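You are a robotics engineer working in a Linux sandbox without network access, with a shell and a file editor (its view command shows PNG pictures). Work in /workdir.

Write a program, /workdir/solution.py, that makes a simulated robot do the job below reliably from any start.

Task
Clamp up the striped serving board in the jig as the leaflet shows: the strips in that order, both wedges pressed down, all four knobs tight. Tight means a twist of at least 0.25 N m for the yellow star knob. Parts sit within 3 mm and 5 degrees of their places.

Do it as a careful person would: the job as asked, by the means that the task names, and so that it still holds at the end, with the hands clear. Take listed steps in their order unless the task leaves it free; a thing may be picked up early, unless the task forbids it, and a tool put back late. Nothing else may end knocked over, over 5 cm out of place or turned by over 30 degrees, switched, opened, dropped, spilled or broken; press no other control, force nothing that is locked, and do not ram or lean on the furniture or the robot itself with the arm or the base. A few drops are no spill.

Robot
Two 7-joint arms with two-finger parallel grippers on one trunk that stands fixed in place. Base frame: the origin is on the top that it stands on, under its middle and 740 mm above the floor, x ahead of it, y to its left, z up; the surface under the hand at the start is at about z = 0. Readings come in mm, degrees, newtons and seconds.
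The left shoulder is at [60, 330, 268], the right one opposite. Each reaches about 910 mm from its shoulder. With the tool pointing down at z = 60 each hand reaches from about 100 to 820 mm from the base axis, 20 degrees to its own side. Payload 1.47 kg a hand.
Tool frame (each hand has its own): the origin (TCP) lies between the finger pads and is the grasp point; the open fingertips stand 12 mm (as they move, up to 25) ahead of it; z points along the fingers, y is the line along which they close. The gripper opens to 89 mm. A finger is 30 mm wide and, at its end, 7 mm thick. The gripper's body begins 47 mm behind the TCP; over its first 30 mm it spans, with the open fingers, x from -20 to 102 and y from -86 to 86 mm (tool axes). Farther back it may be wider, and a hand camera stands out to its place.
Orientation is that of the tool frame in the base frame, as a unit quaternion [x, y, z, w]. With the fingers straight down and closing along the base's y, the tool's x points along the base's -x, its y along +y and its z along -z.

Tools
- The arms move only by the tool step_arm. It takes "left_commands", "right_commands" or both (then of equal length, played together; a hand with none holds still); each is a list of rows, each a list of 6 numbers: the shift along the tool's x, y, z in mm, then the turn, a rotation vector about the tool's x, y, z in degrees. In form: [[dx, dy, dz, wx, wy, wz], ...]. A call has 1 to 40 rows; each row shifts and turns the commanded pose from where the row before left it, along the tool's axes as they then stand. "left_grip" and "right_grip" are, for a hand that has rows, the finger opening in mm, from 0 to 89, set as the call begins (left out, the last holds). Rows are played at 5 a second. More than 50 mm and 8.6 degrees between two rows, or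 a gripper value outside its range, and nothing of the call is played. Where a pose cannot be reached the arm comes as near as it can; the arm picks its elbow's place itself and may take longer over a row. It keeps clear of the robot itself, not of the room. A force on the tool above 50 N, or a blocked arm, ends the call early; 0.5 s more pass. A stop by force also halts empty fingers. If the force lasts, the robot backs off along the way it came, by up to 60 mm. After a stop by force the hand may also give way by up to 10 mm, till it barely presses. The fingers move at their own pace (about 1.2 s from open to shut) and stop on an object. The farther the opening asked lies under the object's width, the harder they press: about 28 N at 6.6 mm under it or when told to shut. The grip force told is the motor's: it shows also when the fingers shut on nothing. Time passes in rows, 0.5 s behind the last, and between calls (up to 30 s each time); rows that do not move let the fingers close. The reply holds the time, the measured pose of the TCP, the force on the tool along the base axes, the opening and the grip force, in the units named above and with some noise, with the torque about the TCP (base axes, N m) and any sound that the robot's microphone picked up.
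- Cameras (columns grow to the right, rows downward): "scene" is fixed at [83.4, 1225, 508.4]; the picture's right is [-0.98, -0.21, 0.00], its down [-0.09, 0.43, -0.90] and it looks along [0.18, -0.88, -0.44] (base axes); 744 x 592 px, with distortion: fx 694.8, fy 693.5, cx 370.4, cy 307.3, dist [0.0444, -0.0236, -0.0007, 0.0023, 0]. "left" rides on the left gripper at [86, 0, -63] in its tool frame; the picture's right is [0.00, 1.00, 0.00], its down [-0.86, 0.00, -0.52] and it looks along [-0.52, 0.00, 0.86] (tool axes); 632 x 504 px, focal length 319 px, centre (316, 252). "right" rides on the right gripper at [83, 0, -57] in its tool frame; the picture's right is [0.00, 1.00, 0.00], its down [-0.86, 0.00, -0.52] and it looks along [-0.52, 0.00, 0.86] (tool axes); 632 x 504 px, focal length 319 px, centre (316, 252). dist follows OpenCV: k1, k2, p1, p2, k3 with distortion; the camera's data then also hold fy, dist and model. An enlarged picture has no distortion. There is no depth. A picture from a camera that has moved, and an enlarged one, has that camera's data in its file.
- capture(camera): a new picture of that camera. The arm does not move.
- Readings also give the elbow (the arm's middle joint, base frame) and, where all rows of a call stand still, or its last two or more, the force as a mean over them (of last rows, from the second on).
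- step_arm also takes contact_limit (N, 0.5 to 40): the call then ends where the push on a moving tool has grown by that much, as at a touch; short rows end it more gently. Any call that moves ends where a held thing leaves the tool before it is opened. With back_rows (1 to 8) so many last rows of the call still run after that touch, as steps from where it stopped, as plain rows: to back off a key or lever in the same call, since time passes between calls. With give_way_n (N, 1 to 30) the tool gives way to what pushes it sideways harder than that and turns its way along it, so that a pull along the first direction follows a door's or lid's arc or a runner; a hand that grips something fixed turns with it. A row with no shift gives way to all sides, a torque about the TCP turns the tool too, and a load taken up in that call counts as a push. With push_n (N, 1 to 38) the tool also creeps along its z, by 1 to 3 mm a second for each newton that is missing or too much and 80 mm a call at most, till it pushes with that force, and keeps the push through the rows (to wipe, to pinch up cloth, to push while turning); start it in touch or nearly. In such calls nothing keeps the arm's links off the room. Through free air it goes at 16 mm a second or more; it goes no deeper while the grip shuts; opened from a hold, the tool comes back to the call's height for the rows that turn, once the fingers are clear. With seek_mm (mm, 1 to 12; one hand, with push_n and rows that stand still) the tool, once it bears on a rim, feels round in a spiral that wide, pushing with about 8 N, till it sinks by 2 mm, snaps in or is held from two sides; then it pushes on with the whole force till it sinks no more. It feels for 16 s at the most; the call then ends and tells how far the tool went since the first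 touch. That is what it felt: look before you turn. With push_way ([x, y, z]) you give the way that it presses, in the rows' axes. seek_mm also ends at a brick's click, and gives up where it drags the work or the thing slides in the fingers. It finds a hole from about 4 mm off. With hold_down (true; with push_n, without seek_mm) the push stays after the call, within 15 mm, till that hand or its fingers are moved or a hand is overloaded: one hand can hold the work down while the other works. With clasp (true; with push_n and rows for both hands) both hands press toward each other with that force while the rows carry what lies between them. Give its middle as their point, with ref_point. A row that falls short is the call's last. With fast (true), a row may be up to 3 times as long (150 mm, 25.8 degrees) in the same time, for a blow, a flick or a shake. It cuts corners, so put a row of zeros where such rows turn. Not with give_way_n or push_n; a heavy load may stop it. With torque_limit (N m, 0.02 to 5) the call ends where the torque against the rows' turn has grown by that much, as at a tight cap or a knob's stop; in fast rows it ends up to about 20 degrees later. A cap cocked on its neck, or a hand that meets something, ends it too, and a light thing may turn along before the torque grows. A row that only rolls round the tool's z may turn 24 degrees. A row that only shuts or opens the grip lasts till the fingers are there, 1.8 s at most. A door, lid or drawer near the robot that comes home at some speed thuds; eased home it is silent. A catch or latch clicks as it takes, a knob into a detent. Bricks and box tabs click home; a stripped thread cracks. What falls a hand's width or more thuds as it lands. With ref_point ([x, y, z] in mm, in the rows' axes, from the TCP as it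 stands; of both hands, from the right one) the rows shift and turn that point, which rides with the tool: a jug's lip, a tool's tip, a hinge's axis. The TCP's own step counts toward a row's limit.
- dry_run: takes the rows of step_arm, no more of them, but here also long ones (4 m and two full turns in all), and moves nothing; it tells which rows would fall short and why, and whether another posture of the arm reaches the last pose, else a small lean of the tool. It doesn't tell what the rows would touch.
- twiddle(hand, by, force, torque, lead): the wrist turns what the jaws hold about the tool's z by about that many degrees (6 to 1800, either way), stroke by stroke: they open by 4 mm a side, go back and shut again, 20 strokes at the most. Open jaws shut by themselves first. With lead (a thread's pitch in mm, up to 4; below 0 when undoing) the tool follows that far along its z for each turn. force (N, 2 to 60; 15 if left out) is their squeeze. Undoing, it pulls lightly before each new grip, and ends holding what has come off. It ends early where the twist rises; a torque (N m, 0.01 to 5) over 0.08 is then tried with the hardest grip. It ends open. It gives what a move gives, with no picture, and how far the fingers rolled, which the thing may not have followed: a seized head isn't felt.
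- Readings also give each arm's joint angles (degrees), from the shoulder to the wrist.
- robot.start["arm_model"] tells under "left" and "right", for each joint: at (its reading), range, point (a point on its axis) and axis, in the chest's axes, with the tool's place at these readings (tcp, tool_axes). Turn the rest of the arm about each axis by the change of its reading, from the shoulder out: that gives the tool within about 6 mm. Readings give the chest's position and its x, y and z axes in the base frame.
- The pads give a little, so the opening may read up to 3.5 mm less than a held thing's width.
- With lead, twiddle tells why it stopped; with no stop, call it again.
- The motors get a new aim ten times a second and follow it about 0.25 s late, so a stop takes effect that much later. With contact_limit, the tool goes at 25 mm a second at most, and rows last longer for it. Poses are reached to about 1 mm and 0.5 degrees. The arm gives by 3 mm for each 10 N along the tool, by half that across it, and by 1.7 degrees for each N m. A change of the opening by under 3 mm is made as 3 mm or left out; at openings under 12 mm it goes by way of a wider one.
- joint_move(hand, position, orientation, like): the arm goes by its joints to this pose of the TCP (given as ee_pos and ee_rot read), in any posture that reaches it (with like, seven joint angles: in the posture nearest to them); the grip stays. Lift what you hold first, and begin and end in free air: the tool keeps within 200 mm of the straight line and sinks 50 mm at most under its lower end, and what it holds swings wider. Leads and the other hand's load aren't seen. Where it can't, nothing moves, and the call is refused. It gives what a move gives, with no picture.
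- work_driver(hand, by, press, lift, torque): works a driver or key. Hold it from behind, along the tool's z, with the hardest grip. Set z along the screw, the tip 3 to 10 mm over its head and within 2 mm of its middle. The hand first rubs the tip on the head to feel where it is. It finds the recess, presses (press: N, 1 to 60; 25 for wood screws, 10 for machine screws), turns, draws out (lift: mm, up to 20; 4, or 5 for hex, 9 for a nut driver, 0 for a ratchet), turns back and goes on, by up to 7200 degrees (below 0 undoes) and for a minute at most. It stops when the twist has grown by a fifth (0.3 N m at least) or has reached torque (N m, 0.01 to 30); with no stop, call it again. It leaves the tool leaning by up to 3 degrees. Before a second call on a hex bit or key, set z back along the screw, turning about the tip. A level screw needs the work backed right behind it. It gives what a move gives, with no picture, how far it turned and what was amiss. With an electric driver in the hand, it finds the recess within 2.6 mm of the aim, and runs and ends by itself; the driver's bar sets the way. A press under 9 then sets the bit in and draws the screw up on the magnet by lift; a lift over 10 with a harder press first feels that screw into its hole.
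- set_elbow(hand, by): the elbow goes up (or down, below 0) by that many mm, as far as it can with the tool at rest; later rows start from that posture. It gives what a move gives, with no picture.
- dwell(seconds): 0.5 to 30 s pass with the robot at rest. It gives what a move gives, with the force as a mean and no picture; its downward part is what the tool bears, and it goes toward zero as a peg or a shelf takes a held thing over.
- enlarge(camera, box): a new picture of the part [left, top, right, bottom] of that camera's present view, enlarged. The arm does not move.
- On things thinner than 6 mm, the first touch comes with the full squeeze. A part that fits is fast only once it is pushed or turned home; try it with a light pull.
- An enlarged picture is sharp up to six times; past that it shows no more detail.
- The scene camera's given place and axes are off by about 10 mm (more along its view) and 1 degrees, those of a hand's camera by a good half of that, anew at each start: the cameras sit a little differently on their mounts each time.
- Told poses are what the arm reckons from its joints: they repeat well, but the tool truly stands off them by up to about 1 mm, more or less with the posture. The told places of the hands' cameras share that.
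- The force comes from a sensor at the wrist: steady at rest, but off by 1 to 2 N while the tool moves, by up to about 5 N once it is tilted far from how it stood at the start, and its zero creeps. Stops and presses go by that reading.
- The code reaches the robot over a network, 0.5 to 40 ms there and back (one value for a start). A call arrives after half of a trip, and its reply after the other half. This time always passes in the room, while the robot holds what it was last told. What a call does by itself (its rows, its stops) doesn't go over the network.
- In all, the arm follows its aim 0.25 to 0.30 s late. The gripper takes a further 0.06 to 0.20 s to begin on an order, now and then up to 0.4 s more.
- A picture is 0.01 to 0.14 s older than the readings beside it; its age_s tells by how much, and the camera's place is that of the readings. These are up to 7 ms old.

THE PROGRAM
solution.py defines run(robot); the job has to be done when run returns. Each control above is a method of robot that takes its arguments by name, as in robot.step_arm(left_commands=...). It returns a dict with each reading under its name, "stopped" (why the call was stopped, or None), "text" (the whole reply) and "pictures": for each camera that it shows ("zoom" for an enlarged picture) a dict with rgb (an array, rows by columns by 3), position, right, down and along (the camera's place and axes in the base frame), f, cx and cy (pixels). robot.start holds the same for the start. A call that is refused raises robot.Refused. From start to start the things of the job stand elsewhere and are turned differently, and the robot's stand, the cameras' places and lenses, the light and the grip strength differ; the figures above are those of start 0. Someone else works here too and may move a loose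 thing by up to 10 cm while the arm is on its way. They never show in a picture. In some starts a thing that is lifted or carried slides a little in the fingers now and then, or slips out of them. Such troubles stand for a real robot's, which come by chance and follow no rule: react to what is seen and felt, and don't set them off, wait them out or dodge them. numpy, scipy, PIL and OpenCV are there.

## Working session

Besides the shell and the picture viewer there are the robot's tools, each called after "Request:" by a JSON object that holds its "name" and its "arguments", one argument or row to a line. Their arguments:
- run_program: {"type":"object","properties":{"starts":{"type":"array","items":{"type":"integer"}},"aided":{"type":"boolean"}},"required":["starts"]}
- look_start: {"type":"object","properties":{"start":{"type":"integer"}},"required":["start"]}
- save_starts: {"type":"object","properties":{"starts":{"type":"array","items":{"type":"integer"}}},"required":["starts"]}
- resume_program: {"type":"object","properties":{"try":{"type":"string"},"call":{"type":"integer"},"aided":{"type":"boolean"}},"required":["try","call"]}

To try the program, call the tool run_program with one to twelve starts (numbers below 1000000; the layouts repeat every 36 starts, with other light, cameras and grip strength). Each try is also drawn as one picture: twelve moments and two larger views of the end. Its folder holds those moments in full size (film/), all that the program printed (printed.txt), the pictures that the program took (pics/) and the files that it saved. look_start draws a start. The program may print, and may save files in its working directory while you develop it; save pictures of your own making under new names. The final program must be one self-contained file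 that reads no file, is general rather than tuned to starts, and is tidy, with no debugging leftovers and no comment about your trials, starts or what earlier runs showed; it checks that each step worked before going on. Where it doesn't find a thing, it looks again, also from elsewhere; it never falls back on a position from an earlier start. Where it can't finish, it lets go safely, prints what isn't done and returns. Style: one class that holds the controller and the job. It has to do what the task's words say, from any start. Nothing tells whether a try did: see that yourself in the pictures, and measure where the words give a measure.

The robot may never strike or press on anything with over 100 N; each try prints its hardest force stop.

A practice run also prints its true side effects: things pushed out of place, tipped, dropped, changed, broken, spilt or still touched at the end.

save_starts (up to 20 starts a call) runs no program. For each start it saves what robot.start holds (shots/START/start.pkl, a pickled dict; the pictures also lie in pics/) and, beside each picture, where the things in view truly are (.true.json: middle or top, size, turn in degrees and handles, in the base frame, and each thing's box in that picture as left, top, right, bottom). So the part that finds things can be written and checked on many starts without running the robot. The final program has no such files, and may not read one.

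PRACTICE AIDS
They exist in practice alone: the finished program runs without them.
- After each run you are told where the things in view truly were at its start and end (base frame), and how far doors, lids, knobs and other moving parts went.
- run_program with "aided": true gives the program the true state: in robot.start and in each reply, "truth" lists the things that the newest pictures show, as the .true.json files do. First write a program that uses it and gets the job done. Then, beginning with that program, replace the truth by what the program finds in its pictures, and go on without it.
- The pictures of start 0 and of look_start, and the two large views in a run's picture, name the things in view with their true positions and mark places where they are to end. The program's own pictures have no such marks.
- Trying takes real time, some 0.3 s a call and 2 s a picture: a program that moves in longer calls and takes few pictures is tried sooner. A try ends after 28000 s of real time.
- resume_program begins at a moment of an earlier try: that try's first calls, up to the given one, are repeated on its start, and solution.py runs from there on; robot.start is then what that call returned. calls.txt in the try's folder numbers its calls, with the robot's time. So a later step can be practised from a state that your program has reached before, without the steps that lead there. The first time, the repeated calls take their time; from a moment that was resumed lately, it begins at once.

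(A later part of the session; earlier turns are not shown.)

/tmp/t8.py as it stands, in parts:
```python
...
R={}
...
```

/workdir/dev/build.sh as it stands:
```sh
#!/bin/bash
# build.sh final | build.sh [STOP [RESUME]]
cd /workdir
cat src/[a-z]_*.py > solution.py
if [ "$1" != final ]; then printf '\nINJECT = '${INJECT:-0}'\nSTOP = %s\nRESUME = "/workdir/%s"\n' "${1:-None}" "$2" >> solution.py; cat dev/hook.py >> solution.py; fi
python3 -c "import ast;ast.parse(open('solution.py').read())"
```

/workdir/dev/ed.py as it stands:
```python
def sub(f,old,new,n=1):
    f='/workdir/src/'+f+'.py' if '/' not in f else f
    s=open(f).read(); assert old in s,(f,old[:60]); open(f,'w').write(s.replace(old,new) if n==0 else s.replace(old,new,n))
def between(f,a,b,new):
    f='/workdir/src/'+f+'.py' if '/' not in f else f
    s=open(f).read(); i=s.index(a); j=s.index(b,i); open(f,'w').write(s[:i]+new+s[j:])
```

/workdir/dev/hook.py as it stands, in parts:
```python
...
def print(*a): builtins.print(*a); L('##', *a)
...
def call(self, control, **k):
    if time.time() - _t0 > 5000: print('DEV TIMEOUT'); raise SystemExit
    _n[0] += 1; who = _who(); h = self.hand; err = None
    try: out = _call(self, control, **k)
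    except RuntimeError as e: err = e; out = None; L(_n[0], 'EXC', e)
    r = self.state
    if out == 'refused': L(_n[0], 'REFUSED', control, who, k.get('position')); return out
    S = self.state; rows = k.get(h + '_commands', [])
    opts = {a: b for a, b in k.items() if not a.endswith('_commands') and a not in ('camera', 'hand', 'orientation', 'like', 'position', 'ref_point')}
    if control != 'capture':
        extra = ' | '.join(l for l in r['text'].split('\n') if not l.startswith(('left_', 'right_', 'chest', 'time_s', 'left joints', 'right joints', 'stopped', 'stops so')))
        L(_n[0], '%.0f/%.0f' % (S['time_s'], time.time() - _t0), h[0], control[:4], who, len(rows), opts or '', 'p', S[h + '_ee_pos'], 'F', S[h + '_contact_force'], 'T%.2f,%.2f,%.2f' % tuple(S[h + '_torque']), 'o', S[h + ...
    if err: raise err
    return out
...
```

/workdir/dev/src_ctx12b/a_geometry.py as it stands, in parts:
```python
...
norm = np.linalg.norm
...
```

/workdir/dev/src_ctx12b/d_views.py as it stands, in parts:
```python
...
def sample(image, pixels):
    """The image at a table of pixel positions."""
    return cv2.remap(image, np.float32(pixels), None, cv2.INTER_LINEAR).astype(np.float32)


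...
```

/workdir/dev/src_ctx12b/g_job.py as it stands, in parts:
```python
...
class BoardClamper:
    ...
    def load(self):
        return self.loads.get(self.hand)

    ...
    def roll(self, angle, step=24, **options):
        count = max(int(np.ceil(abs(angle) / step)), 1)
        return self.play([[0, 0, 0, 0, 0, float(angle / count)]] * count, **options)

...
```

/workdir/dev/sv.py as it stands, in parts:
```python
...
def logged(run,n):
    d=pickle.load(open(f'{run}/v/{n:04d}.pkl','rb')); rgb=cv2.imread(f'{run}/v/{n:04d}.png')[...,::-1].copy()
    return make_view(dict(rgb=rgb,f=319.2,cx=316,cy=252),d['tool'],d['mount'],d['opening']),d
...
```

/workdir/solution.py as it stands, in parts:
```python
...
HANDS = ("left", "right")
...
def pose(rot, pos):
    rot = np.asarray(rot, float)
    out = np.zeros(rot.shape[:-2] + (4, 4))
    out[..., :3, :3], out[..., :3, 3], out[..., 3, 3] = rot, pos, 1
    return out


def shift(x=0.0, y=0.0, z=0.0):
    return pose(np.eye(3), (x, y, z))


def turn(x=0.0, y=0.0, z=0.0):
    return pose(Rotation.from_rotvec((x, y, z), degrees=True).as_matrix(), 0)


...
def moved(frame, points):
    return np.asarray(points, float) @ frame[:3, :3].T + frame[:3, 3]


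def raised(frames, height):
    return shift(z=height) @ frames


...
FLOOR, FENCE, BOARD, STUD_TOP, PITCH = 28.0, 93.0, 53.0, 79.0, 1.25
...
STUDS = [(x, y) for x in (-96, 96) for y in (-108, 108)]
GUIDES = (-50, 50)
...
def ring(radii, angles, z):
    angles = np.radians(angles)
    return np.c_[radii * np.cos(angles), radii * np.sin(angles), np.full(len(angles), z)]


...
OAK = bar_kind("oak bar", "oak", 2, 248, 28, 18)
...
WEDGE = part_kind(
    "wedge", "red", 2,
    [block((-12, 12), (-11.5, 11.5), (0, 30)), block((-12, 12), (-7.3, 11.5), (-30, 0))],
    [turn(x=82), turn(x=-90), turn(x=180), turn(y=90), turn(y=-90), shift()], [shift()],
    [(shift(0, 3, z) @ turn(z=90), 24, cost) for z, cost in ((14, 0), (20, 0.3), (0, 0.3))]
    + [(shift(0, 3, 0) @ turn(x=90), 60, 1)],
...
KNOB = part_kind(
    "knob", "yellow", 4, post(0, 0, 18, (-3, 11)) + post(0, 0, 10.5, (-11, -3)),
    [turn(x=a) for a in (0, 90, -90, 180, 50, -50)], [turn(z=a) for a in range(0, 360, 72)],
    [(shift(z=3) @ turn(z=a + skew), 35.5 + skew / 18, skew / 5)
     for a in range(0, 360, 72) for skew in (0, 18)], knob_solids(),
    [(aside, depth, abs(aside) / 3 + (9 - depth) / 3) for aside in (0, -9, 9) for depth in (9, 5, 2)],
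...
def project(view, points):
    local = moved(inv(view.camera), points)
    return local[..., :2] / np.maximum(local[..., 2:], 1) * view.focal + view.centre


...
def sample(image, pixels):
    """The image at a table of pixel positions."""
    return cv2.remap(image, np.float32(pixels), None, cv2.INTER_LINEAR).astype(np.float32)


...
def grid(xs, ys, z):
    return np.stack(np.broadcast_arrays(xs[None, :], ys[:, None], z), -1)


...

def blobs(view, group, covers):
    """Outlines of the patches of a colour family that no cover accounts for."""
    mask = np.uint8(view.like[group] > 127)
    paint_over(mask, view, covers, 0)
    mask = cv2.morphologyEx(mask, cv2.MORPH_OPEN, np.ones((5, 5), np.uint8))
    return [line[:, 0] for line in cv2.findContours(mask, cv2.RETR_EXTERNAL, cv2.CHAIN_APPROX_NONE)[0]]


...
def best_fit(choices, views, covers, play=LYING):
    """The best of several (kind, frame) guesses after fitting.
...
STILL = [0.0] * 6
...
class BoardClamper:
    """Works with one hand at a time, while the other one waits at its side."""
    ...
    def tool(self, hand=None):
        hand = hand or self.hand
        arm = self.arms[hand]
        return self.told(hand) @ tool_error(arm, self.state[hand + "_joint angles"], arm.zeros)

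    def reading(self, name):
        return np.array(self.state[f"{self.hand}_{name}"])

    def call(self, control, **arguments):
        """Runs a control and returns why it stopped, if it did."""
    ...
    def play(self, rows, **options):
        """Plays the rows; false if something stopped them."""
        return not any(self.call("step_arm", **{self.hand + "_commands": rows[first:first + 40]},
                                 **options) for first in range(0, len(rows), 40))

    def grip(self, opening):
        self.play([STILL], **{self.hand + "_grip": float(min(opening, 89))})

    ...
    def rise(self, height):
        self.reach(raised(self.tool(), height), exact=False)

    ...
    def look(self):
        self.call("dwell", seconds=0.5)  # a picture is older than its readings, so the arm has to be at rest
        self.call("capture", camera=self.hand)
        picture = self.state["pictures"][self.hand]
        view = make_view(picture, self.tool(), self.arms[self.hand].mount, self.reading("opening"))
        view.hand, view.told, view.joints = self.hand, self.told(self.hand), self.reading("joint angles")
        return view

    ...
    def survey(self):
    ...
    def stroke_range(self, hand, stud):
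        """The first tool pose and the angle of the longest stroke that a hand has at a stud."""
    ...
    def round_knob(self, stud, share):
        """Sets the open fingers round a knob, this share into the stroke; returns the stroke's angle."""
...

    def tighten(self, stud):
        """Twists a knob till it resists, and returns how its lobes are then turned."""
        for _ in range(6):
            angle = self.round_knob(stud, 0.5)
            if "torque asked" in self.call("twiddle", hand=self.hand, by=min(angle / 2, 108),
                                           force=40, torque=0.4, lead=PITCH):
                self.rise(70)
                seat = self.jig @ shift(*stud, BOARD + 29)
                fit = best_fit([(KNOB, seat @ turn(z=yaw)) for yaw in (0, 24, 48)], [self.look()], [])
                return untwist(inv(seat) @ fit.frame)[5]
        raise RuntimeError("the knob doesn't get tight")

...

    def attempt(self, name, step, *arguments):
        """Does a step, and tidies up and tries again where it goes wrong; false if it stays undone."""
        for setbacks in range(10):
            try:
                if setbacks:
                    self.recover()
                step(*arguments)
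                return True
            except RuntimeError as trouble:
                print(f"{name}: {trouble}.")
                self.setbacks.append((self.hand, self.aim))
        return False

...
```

View /tmp/c.jpg

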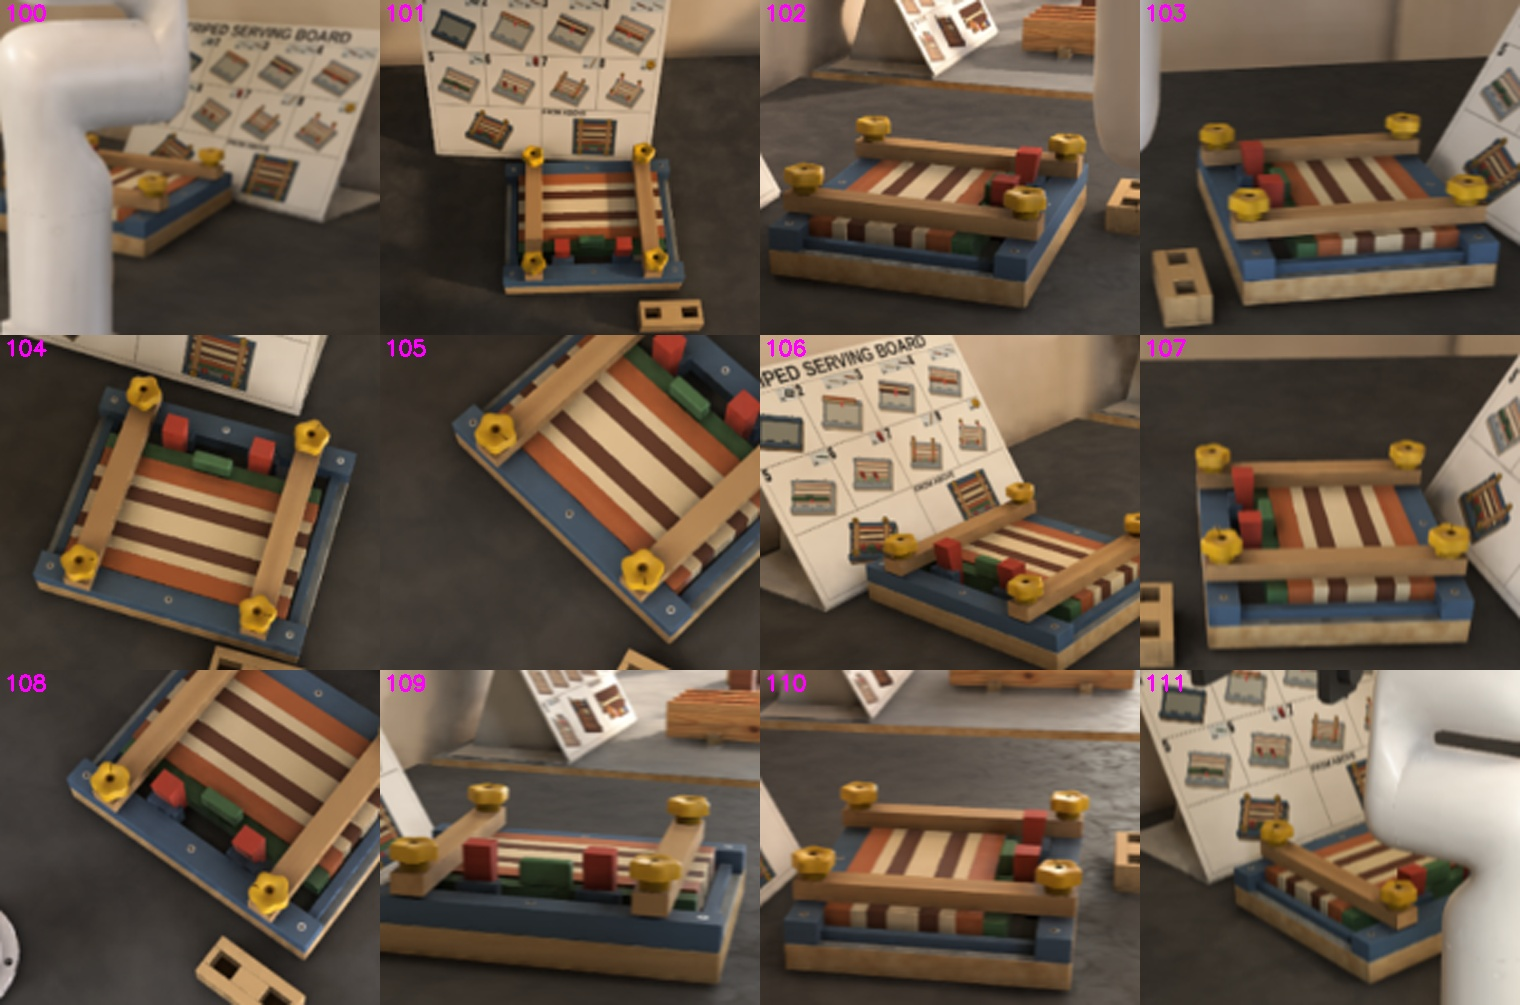

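```bash
cd /workdir; cat runs/041_start101/pics/966_left.json | head -c 600; echo; cat > /tmp/y.py <<'E'
import glob,cv2,numpy as np,re,json,os
J={100:(426,-32,-163),101:(387,-50,-90),102:(388,-49,-90),103:(388,-49,-90),104:(319,-16,89),105:(421,-47,73),106:(438,297,176),107:(387,-50,-90),108:(387,200,-90),109:(427,18,-176),110:(389,149,-90),111:(388,149,-90)}
R8={100:2,101:4,102:4,103:2,104:2,105:4,106:4,107:4,108:3,109:3,110:2,111:3}
tiles=[]
for s,(x,y,a) in J.items():
    a=np.radians(a); R=np.array([[np.cos(a),-np.sin(a)],[np.sin(a),np.cos(a)]]); studs=[R@(i,j)+(x,y) for i in(-96,96) for j in(-108,108)]
    fs=sorted(glob.glob(f'runs/041_start{s}/pics/*.png'),key=lambda f:int(os.path.basename(f).split('_')[0]))[-8*R8[s]:]
    seq={k:[] for k in range(4)}; last={}
    for f in fs:
        c=json.load(open(f[:-3]+'json')); p=np.array(c['position']); A=np.array([c['right'],c['down'],c['along']]); im=cv2.imread(f)
        tcp=p+A[2]*0; tool=p[:2]+83*A[2][:2]/np.linalg.norm(A[2][:2])
        k=int(np.argmin([np.linalg.norm(t-tool) for t in studs]))
        if np.linalg.norm(studs[k]-tool)>25: continue
        g=np.arange(-32,32,.25); X,Y=np.meshgrid(g,-g); P=np.dstack([X+studs[k][0],Y+studs[k][1],0*X+93]); L=(P-p)@A.T
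        top=cv2.remap(im,np.float32(L[...,0]/L[...,2]*c['f']+c['cx']),np.float32(L[...,1]/L[...,2]*c['f']+c['cy']),cv2.INTER_CUBIC)
        r=top[...,2].astype(np.float32); sc=cv2.GaussianBlur(r,(0,0),7)-cv2.GaussianBlur(r,(0,0),22); sc[np.hypot(X,Y)>13]=999
        v,u=np.unravel_index(sc.argmin(),sc.shape); th=np.radians(np.arange(360)); rr=np.arange(9,15,.5)[:,None]*4
        prof=cv2.remap(r,np.float32(u+rr*np.cos(th)),np.float32(v-rr*np.sin(th)),cv2.INTER_LINEAR).mean(0)
        seq[k].append(int((prof-(np.roll(prof,12)+np.roll(prof,-12))/2).argmin())); last[k]=cv2.resize(top,(120,120),interpolation=cv2.INTER_AREA)
    print(s,[[(a-b+180)%360-180 for a,b in zip(q[::2],q[1::2])] for q in seq.values()])
    t=np.hstack([last[k] for k in range(4)]); cv2.putText(t,str(s),(2,14),0,.5,(255,0,255),2); tiles.append(t)
cv2.imwrite('/tmp/d.jpg',np.vstack([np.hstack(tiles[i:i+3]) for i in range(0,12,3)]))
E
python3 /tmp/y.py
```

```text
{"position": [425.2, -196.1, 242.0], "right": [-0.5857, 0.8105, -0.0029], "down": [0.6944, 0.5036, 0.5139], "along": [0.418, 0.299, -0.8578], "f": 319.2, "cx": 316.0, "cy": 252.0, "age_s": 0.045}
100 [[7], [0], [112, 9], [-1, 0]]
101 [[29, 3, 9], [2, 0, -1], [15, 17, 5], [0, 1, 0, 1]]
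102 [[-140, 15, 23, 0], [0, -1, -1, -1], [109, 1, 5, 18], [0, 0, -1, 0]]
103 [[-1], [0], [118, 2], [1, -1]]
104 [[1], [-1], [-103, 64], [-1, 0]]
105 [[20, 37, 0], [1, -1, -1], [137, 6, 9, 2], [0, 0, -3, 1]]
106 [[141, 20, 107, 2], [-1, -1, 0, 0], [155, -1, 0, 1], [0, 0, -1, 0]]
107 [[2, 35, 0], [1, 0, 1], [37, 10, 5], [1, 1, -1, 0]]
108 [[136, 49, 4], [-1, 1, -2], [-147, 84, 0], [0, -1, 1]]
109 [[6, 67], [0, 0], [-143, 42, 3], [1, 1, 0]]
110 [[5], [0, 1], [-77, 7], [1, -1]]
111 [[17, 5], [0, 0], [-59, 3, 2], [0, 1, 0]]
```

```bash
cd /workdir; cp /tmp/y.py dev/t_turns.py; grep -n " twid \|   tighten " runs/040_start61/log.txt | cut -c1-420 | sed 's/q \[[^]]*\]//; s/{.*}//' | head -40; grep "roll<run_down" runs/040_start61/log.txt | sed 's/q \[[^]]*\]//; s/{.*}//' | cut -c1-200 | sed -n 5,20p; tail -22 runs/041_start109/calls.txt
```

```text
1401:1081 1937/2554 r twid tighten<tighten_all 0  p [350.3, -115.3, 106.5] F [0.1, -0.1, 0.2] T0.02,0.02,-0.02 o 55.4   fingers rolled: 108.0 | strokes: 2
1404:1084 1953/2592 r twid tighten<tighten_all 0  p [351.2, -113.6, 106.9] F [0.2, 0.0, 0.0] T0.01,0.03,-0.01 o 55.8  the twist at the wrist rose to the torque asked for fingers rolled: 1.0 | strokes: 2
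1408:   tighten (((-96, -108),), '34.7')
1417:1094 1978/2641 r twid tighten<tighten_all 0  p [345.7, 103.1, 106.4] F [0.0, -0.1, 0.1] T0.02,0.00,0.00 o 53.8  the twist at the wrist rose to the torque asked for fingers rolled: 0.0 | strokes: 2
1421:   tighten (((-96, 108),), '20.3')
1438:1111 2010/2688 r twid tighten<tighten_all 0  p [543.4, -108.7, 106.7] F [-0.1, -0.1, -0.1] T0.01,0.00,0.00 o 55.8   fingers rolled: 108.0 | strokes: 2
1441:1114 2028/2741 r twid tighten<tighten_all 0  p [544.5, -109.7, 107.6] F [-0.2, 0.0, 0.2] T-0.01,0.00,-0.02 o 53.8  the twist at the wrist rose to the torque asked for fingers rolled: 46.0 | strokes: 2
1445:   tighten (((96, -108),), '33.6')
1454:1124 2055/2788 r twid tighten<tighten_all 0  p [538.2, 106.0, 106.0] F [-0.2, 0.0, 0.2] T0.01,-0.03,-0.01 o 53.8  the twist at the wrist rose to the torque asked for fingers rolled: 1.0 | strokes: 2
1458:   tighten (((96, 108),), '69.9')
1474:1140 2093/2868 r twid tighten<tighten_all 0  p [350.7, -114.6, 106.0] F [-0.1, -0.1, 0.0] T0.01,0.00,-0.01 o 53.8  the twist at the wrist rose to the torque asked for fingers rolled: 39.0 | strokes: 2
1478:   tighten (((-96, -108),), '-8.4')
1487:1150 2118/2917 r twid tighten<tighten_all 0  p [345.2, 102.5, 105.6] F [-0.3, -0.1, 0.2] T0.01,-0.03,-0.01 o 53.8  the twist at the wrist rose to the torque asked for fingers rolled: 0.0 | strokes: 2
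1491:   tighten (((-96, 108),), '19.9')
1506:1165 2157/3002 r twid tighten<tighten_all 0  p [543.9, -109.7, 105.7] F [0.1, 0.3, 0.0] T-0.03,0.03,-0.01 o 53.8  the twist at the wrist rose to the torque asked for fingers rolled: 46.0 | strokes: 2
1510:   tighten (((96, -108),), '-18.2')
1519:1175 2178/3045 r twid tighten<tighten_all 0  p [537.8, 107.1, 105.5] F [-0.1, -0.1, -0.1] T0.00,0.00,-0.02 o 53.8   fingers rolled: 108.0 | strokes: 2
1522:1178 2194/3088 r twid tighten<tighten_all 0  p [537.3, 105.0, 106.1] F [-0.2, 0.0, 0.0] T0.00,-0.02,-0.01 o 53.8  the twist at the wrist rose to the torque asked for fingers rolled: 0.0 | strokes: 2
1526:   tighten (((96, 108),), '-1.0')
1542:1194 2227/3146 r twid tighten<tighten_all 0  p [350.7, -114.3, 107.7] F [0.0, -0.2, 0.1] T0.02,0.01,-0.01 o 55.4  the twist at the wrist rose to the torque asked for fingers rolled: 10.0 | strokes: 2
1546:   tighten (((-96, -108),), '-14.1')
1555:1204 2256/3208 r twid tighten<tighten_all 0  p [346.0, 100.4, 106.1] F [-0.3, 0.1, -0.1] T-0.02,-0.04,-0.02 o 53.8   fingers rolled: 108.0 | strokes: 3
1558:1207 2271/3253 r twid tighten<tighten_all 0  p [345.3, 102.3, 106.4] F [-0.1, 0.0, 0.0] T0.00,0.00,-0.02 o 53.8  the twist at the wrist rose to the torque asked for fingers rolled: 0.0 | strokes: 2
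1562:   tighten (((-96, 108),), '20.2')
1571:1217 2297/3308 r twid tighten<tighten_all 0  p [543.0, -109.8, 106.6] F [-0.1, 0.1, 0.3] T-0.03,-0.01,-0.01 o 53.8  the twist at the wrist rose to the torque asked for fingers rolled: 9.0 | strokes: 2
1575:   tighten (((96, -108),), '34.7')
1586:1229 2323/3361 r twid tighten<tighten_all 0  p [538.2, 105.9, 105.8] F [-0.1, -0.1, 0.1] T0.01,0.00,0.00 o 53.8  the twist at the wrist rose to the torque asked for fingers rolled: 0.0 | strokes: 2
1590:   tighten (((96, 108),), '-0.1')
1606:1245 2357/3424 r twid tighten<tighten_all 0  p [350.2, -114.2, 106.8] F [-0.1, -0.2, -0.1] T0.02,0.00,-0.01 o 56.2  the twist at the wrist rose to the torque asked for fingers rolled: 1.0 | strokes: 2
1610:   tighten (((-96, -108),), '-17.0')
1619:1255 2376/3464 r twid tighten<tighten_all 0  p [348.8, 99.8, 106.4] F [-0.1, -0.1, 0.2] T0.00,0.00,-0.02 o 53.8   fingers rolled: 108.0 | strokes: 2
1622:1258 2388/3496 r twid tighten<tighten_all 0  p [343.6, 102.7, 106.4] F [-0.2, -0.3, 0.2] T0.04,-0.02,-0.01 o 53.8   fingers rolled: 108.0 | strokes: 2
1625:1261 2399/3529 r twid tighten<tighten_all 0  p [345.2, 101.0, 105.8] F [-0.3, -0.2, 0.2] T0.03,-0.03,-0.01 o 53.8   fingers rolled: 108.0 | strokes: 2
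1628:1264 2415/3569 r twid tighten<tighten_all 0  p [344.8, 101.8, 106.3] F [-0.2, -0.2, -0.1] T0.03,-0.02,-0.01 o 53.8  the twist at the wrist rose to the torque asked for fingers rolled: 0.0 | strokes: 2
1632:   tighten (((-96, 108),), '19.8')
1643:1276 2444/3624 r twid tighten<tighten_all 0  p [543.9, -109.7, 106.7] F [-0.3, -0.2, 0.0] T0.03,-0.03,-0.01 o 56.2  the twist at the wrist rose to the torque asked for fingers rolled: 17.0 | strokes: 2
1647:   tighten (((96, -108),), '33.3')
1656:1286 2473/3694 r twid tighten<tighten_all 0  p [538.3, 106.8, 106.3] F [-0.1, -0.2, -0.2] T0.03,0.00,-0.02 o 53.8   fingers rolled: 108.0 | strokes: 3
1659:1289 2494/3755 r twid tighten<tighten_all 0  p [537.8, 107.0, 105.8] F [0.0, -0.2, 0.0] T0.03,0.00,-0.02 o 53.8   fingers rolled: 108.0 | strokes: 3
1662:1292 2505/3789 r twid tighten<tighten_all 0  p [538.8, 106.3, 106.0] F [-0.3, -0.1, 0.2] T0.03,-0.03,-0.02 o 53.8   fingers rolled: 108.0 | strokes: 2
835 1424/1626 r step roll<run_down 14  p [345.3, 103.2, 111.0] F [-1.8, 2.4, 1.4] T-0.06,-0.04,0.03 o 35.9   
840 1434/1663 r step roll<run_down 14  p [345.0, 102.3, 110.2] F [-1.0, -1.0, 2.4] T-0.02,-0.02,0.03 o 35.9   
845 1446/1697 r step roll<run_down 14  p [345.4, 103.0, 108.6] F [-1.9, -2.9, 3.0] T-0.02,-0.05,0.04 o 35.5   
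850 1458/1733 r step roll<run_down 14  p [345.5, 102.8, 108.1] F [-0.9, -1.1, 2.9] T-0.01,-0.06,-0.01 o 35.5   
855 1469/1767 r step roll<run_down 14  p [345.2, 103.2, 106.3] F [-3.8, -0.2, 2.0] T0.15,-0.19,0.03 o 35.5   
860 1480/1802 r step roll<run_down 14  p [344.4, 102.6, 106.0] F [-1.1, 0.6, 0.3] T0.00,0.01,-0.10 o 35.9  stopped in row 12 (right hand): the torque grew by the amount asked; the commanded pose is no
870 1501/1834 r step roll<run_down 14  p [351.8, -113.1, 108.3] F [-0.9, 3.1, 0.0] T-0.08,0.03,0.09 o 35.9   
875 1512/1860 r step roll<run_down 14  p [351.0, -114.3, 107.1] F [-0.1, 0.2, 0.1] T0.00,-0.03,-0.10 o 35.9  stopped in row 8 (right hand): the torque grew by the amount asked; the commanded pose is n
921 1602/1996 r step roll<run_down 14  p [543.1, -110.3, 110.5] F [-0.1, -2.6, 2.7] T-0.01,-0.02,0.04 o 35.9   
926 1612/2019 r step roll<run_down 12  p [543.5, -110.9, 109.5] F [1.6, 0.0, 3.0] T-0.02,0.06,0.03 o 35.9   
931 1623/2041 r step roll<run_down 12  p [543.6, -110.8, 109.4] F [1.1, -1.0, 3.9] T-0.08,0.02,0.04 o 35.5   
936 1633/2063 r step roll<run_down 8  p [544.9, -109.8, 108.0] F [3.4, 2.7, 1.9] T-0.10,0.14,0.03 o 35.5   
1005 1782/2250 r step roll<run_down 14  p [537.8, 105.4, 110.5] F [-1.9, -1.6, 2.7] T-0.09,0.04,0.03 o 35.5   
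1010 1793/2273 r step roll<run_down 14  p [537.9, 105.2, 110.0] F [-2.9, -1.9, 3.7] T-0.05,0.04,0.04 o 35.5   
1015 1804/2300 r step roll<run_down 14  p [537.5, 104.6, 108.7] F [-1.7, -0.9, 3.4] T-0.12,0.25,0.02 o 35.9   
1020 1816/2327 r step roll<run_down 14  p [538.2, 105.7, 107.8] F [-1.8, -1.7, 4.2] T-0.06,0.08,0.04 o 35.9   
1069 1939.3 s step_arm
1070 1941.0 s joint_move
1071 1942.5 s joint_move
1072 1944.5 s joint_move
1073 1946.9 s joint_move
1074 1947.9 s dwell
1075 1948.0 s capture
1076 1949.9 s step_arm
1077 1951.1 s step_arm
1078 1954.6 s step_arm
1079 1969.0 s twiddle
1080 1970.3 s step_arm
1081 1971.3 s dwell
1082 1971.3 s capture
1083 1972.4 s step_arm
1084 1974.2 s joint_move
1085 1975.8 s joint_move
1086 1978.0 s joint_move
1087 1980.2 s joint_move
1088 1982.0 s step_arm
1089 1982.9 s step_arm
1090 1983.9 s step_arm
```

View /tmp/d.jpg

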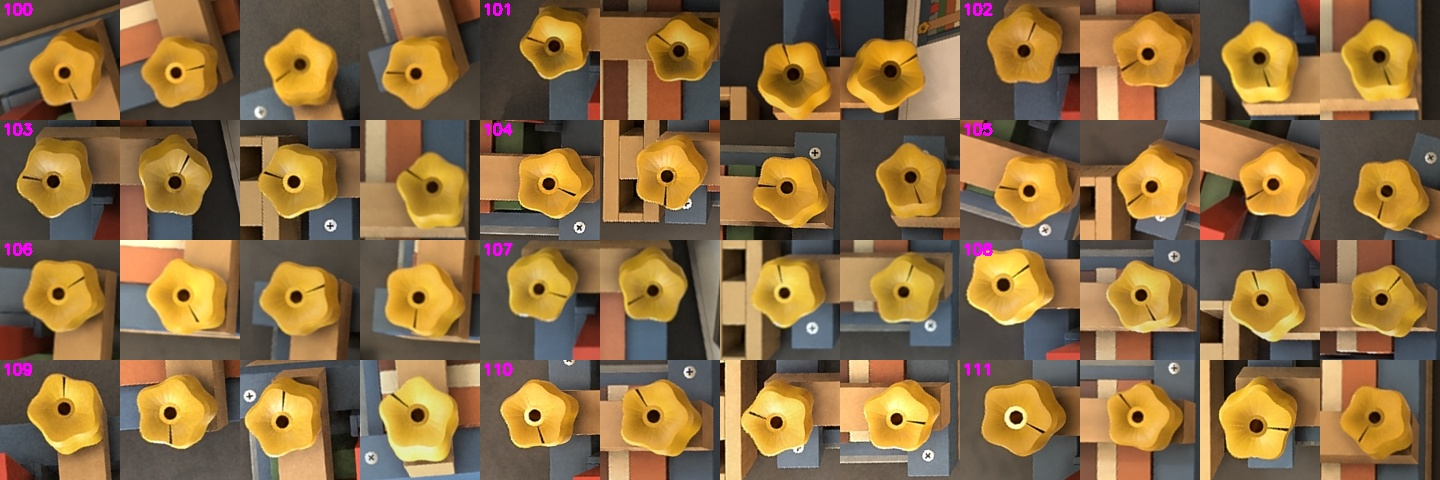

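```bash
cd /workdir; cat > dev/x_twist.py <<'E'


def run(robot):
    np.set_printoptions(suppress=True, precision=2, linewidth=200)
    c = BoardClamper(robot); c.notice = lambda v: None; c.search = lambda k: None
    c.survey()
    c.placed = [Record(kind=OAK, frame=c.jig @ shift(x, 0, BOARD + 9) @ turn(z=90)) for x in (-96, 96)]
    c.placed += [Record(kind=WEDGE, frame=c.jig @ shift(x, -78.5, 58)) for x in GUIDES]
    for stud in STUDS:
        hand = max(HANDS, key=lambda h: c.stroke_range(h, stud)[1] + (h == c.hand))
        c.knobs[stud] = Record(kind=KNOB, frame=c.jig @ shift(*stud, 82), hand=hand, turned=3000, offset=np.zeros(3))
        c.placed.append(c.knobs[stud])

    def pointer(stud):
        v = c.look(); g = np.arange(-32, 32, .25); m = moved(c.jig, np.array([*stud, 93.]))
        r = sample(v.rgb[..., 0], project(v, grid(g + m[0], g + m[1], 93.)))
        sc = cv2.GaussianBlur(r, (0, 0), 7) - cv2.GaussianBlur(r, (0, 0), 22); sc[np.hypot(*np.meshgrid(g, g)) > 10] = 999
        y, x = np.unravel_index(sc.argmin(), sc.shape); th = np.radians(np.arange(360)); rr = np.arange(9, 15, .5)[:, None] * 4
        p = cv2.remap(r, np.float32(x + rr * np.cos(th)), np.float32(y + rr * np.sin(th)), cv2.INTER_LINEAR).mean(0)
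        return int((p - (np.roll(p, 12) + np.roll(p, -12)) / 2).argmin())

    def trial(stud, step, count):
        c.round_knob(stud, 0.5); c.rise(70); before = pointer(stud)
        c.round_knob(stud, 0.5)
        lobe = (before - np.degrees(np.arctan2(*c.tool()[1::-1, 1])) + 18) % 36 - 18
        c.grip(26); c.play([STILL] * 3); zero = c.reading("torque")[2]; out = []; width = c.reading("opening")
        for _ in range(count):
            c.play([[0, 0, 0, 0, 0, step / 2]] * 2 + [STILL] * 2); out.append(c.reading("torque")[2] - zero)
        c.grip(46); c.rise(70); after = pointer(stud)
        print(stud, 'fingers', step * count, 'knob turned', (before - after + 180) % 360 - 180, 'width', width, 'torque', np.array(out))

    for stud in STUDS:
        trial(stud, 3, 10)
    for stud in STUDS[:1]:
        trial(stud, -3, 10)
        trial(stud, -10, 8)
        trial(stud, 10, 8)
E
cat dev/final_v1.py dev/x_twist.py > solution.py
```

```text
(no output)
```

Request:
{"name": "resume_program", "arguments": {
  "try": "041_start109",
  "call": 1090,
  "aided": true
}}

```text
start 109: the program crashed; ended at 1825 s after 0 calls; force stops 0; side effects: none; picture: runs/042_start109/film.png
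truly, at the start (base frame, mm): clamping jig middle [427.0, 17.0, 40.0], turned -176.0 degrees; cherry strip middle [375.0, 348.0, 13.0], turned -2.0 degrees; narrow maple strip middle [370.0, -163.0, 13.0], turned -7.0 degrees; walnut strip middle [456.0, 228.0, 13.0], turned 12.0 degrees; wide maple strip middle [335.0, 425.0, 13.0], turned -5.0 degrees; walnut strip middle [416.0, 493.0, 13.0], turned -3.0 degrees; narrow maple strip middle [433.0, 293.0, 13.0], turned -1.0 degrees; cherry strip middle [353.0, -442.0, 13.0], turned 173.0 degrees; pressure bar middle [326.0, -237.0, 22.0], turned 1.0 degrees; wedge middle [163.0, 46.0, 7.0], turned -48.0 degrees; oak clamping bar middle [359.0, -314.0, 9.0], turned -95.0 degrees; wedge middle [143.0, -201.0, 7.0], turned 47.0 degrees; oak clamping bar middle [365.0, -373.0, 9.0], turned -88.0 degrees; yellow star knob middle [217.0, 180.0, 11.0], turned 178.0 degrees; yellow star knob middle [232.0, 251.0, 11.0], turned -20.0 degrees; yellow star knob middle [209.0, 119.0, 11.0], turned 108.0 degrees
truly, at the end (base frame, mm): clamping jig middle [455.0, 26.0, 40.0], turned 176.0 degrees; cherry strip middle [458.0, 61.0, 41.0], turned -4.0 degrees; narrow maple strip middle [453.0, -36.0, 40.0], turned -4.0 degrees; walnut strip middle [452.0, -20.0, 41.0], turned 176.0 degrees; wide maple strip middle [454.0, 3.0, 41.0], turned -4.0 degrees; walnut strip middle [456.0, 26.0, 41.0], turned -4.0 degrees; narrow maple strip middle [457.0, 42.0, 41.0], turned -4.0 degrees; cherry strip middle [450.0, -55.0, 40.0], turned 176.0 degrees; pressure bar middle [458.0, 83.0, 50.0], turned -4.0 degrees; wedge middle [411.0, 107.0, 59.0], turned 176.0 degrees; oak clamping bar middle [553.0, 21.0, 62.0], turned -4.0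 degrees; wedge middle [510.0, 101.0, 59.0], turned 176.0 degrees; oak clamping bar middle [358.0, 31.0, 68.0], turned -4.0 degrees; yellow star knob middle [559.0, 127.0, 83.0], turned -90.0 degrees; yellow star knob middle [398.0, 81.0, 70.0], turned -128.0 degrees; yellow star knob middle [545.0, -88.0, 82.0], turned -91.0 degrees
Traceback (most recent call last):
  File "solution.py", line 1928, in run
    c = BoardClamper(robot); c.notice = lambda v: None; c.search = lambda k: None
  File "solution.py", line 922, in __init__
    model, picture = self.state["arm_model"][hand], self.state["pictures"][hand]
                                                    ~~~~~~~~~~~~~~~~~~~~~~^^^^^^
KeyError: 'left'
```

```bash
cd /workdir; cat > /tmp/e5.py <<'E'
exec(open('/workdir/dev/ed.py').read())
sub('e_parts','''def blobs(view''','''def pointer_angle(view, top):
    """The angle about a frame on a knob's top at which the view has the knob's dark line."""
    spots = moved(top, [ring(radius, range(360), 0) for radius in range(9, 15)])
    shade = sample(view.rgb, project(view, spots))[..., 0].mean(0)
    return (2 * shade - np.roll(shade, 12) - np.roll(shade, -12)).argmin()


def blobs(view''')
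between('g_job','    def tighten(self, stud):','    def attempt(','''    def knob_angle(self, stud):
        """Lifts the hand off a knob and sees where its line points."""
        self.rise(70)
        seat, view = self.jig @ shift(*stud, BOARD + 29), self.look()
        fit = best_fit([(KNOB, seat @ turn(z=yaw)) for yaw in (0, 24, 48)], [view], [])
        return pointer_angle(view, raised(pose(seat[:3, :3], fit.frame[:3, 3]), 11))

    def tighten(self, stud):
        """Twists a knob till it resists, and returns its angle."""
        for _ in range(6):
            angle = self.round_knob(stud, 0.5)
            if "torque asked" in self.call("twiddle", hand=self.hand, by=min(angle / 2, 108),
                                           force=40, torque=0.4, lead=PITCH):
                return self.knob_angle(stud)
        raise RuntimeError("the knob doesn't get tight")

    def tighten_all(self):
        """Goes round the knobs till they have stopped turning, since the work settles under them."""
        angles = np.array([self.tighten(stud) for stud in STUDS])
        for _ in range(5):
            before, angles = angles, np.array([self.tighten(stud) for stud in STUDS])
            if abs((angles - before + 180) % 360 - 180).max() < 15:
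                break

''')
E
python3 /tmp/e5.py; cat > dev/x_twist.py <<'E'


_all = BoardClamper.tighten_all
def trial(c, tag, stud, step, count):
    c.round_knob(stud, 0.5); before = c.knob_angle(stud)
    c.round_knob(stud, 0.5); c.play([STILL] * 3); zero = c.reading("torque")[2]
    c.grip(26); c.play([STILL] * 3); out = [c.reading("torque")[2] - zero]; width = c.reading("opening")
    for _ in range(count):
        c.play([[0, 0, 0, 0, 0, step / 2]] * 2 + [STILL] * 2); out.append(c.reading("torque")[2] - zero)
    c.grip(46); after = c.knob_angle(stud)
    print(tag, stud, 'fingers', step * count, 'knob', (before - after + 180) % 360 - 180, 'T', ' '.join('%.2f' % t for t in out))
def tighten_all(c):
    for stud in STUDS: c.tighten(stud)
    for stud in STUDS[::2]: trial(c, 'round1', stud, 3, 8)
    _all(c)
    c.call('dwell', seconds=30)
    for stud in STUDS: trial(c, 'end', stud, 3, 8)
    for stud in STUDS[::2]: trial(c, 'undo', stud, -3, 8)
BoardClamper.tighten_all = tighten_all
E
dev/build.sh; cat dev/x_twist.py >> solution.py; sed -i 's/_t0 > 5000/_t0 > 6000/' solution.py
cat > /tmp/t.py <<'E'
exec(open('/workdir/dev/sv.py').read().split("if __name__")[0])
for n,stud in ((1087,(-96,-108)),(1143,(-96,-108)),(1197,(-96,-108)),(1248,(-96,-108)),(1117,(96,-108)),(1168,(96,-108)),(1220,(96,-108)),(1279,(96,-108)),(1097,(-96,108)),(1153,(-96,108))):
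    v,d=logged('runs/040_start61',n); seat=d['jig']@shift(*stud,BOARD+29)
    fit=best_fit([(KNOB,seat@turn(z=y)) for y in (0,24,48)],[v],[]); a=pointer_angle(v,raised(pose(seat[:3,:3],fit.frame[:3,3]),11))
    t=min((t for t in d['truth'] if 'knob' in t['name']),key=lambda t:norm(np.array(t['centre'])-seat[:3,3]))
    print(stud,a,t['yaw'],(a-t['yaw'])%360,'%.0f'%norm(np.array(t['centre'])-seat[:3,3]))
E
python3 /tmp/t.py
```

```text
(-96, -108) 102 109.0 353.0 2
(-96, -108) 59 64.0 355.0 1
(-96, -108) 54 59.0 355.0 2
(-96, -108) 52 56.0 356.0 1
(96, -108) 100 109.0 351.0 193
(96, -108) 49 64.0 345.0 193
(96, -108) 32 59.0 333.0 193
(96, -108) 31 56.0 335.0 193
(-96, 108) 159 165.0 354.0 1
(-96, 108) 159 165.0 354.0 1
```

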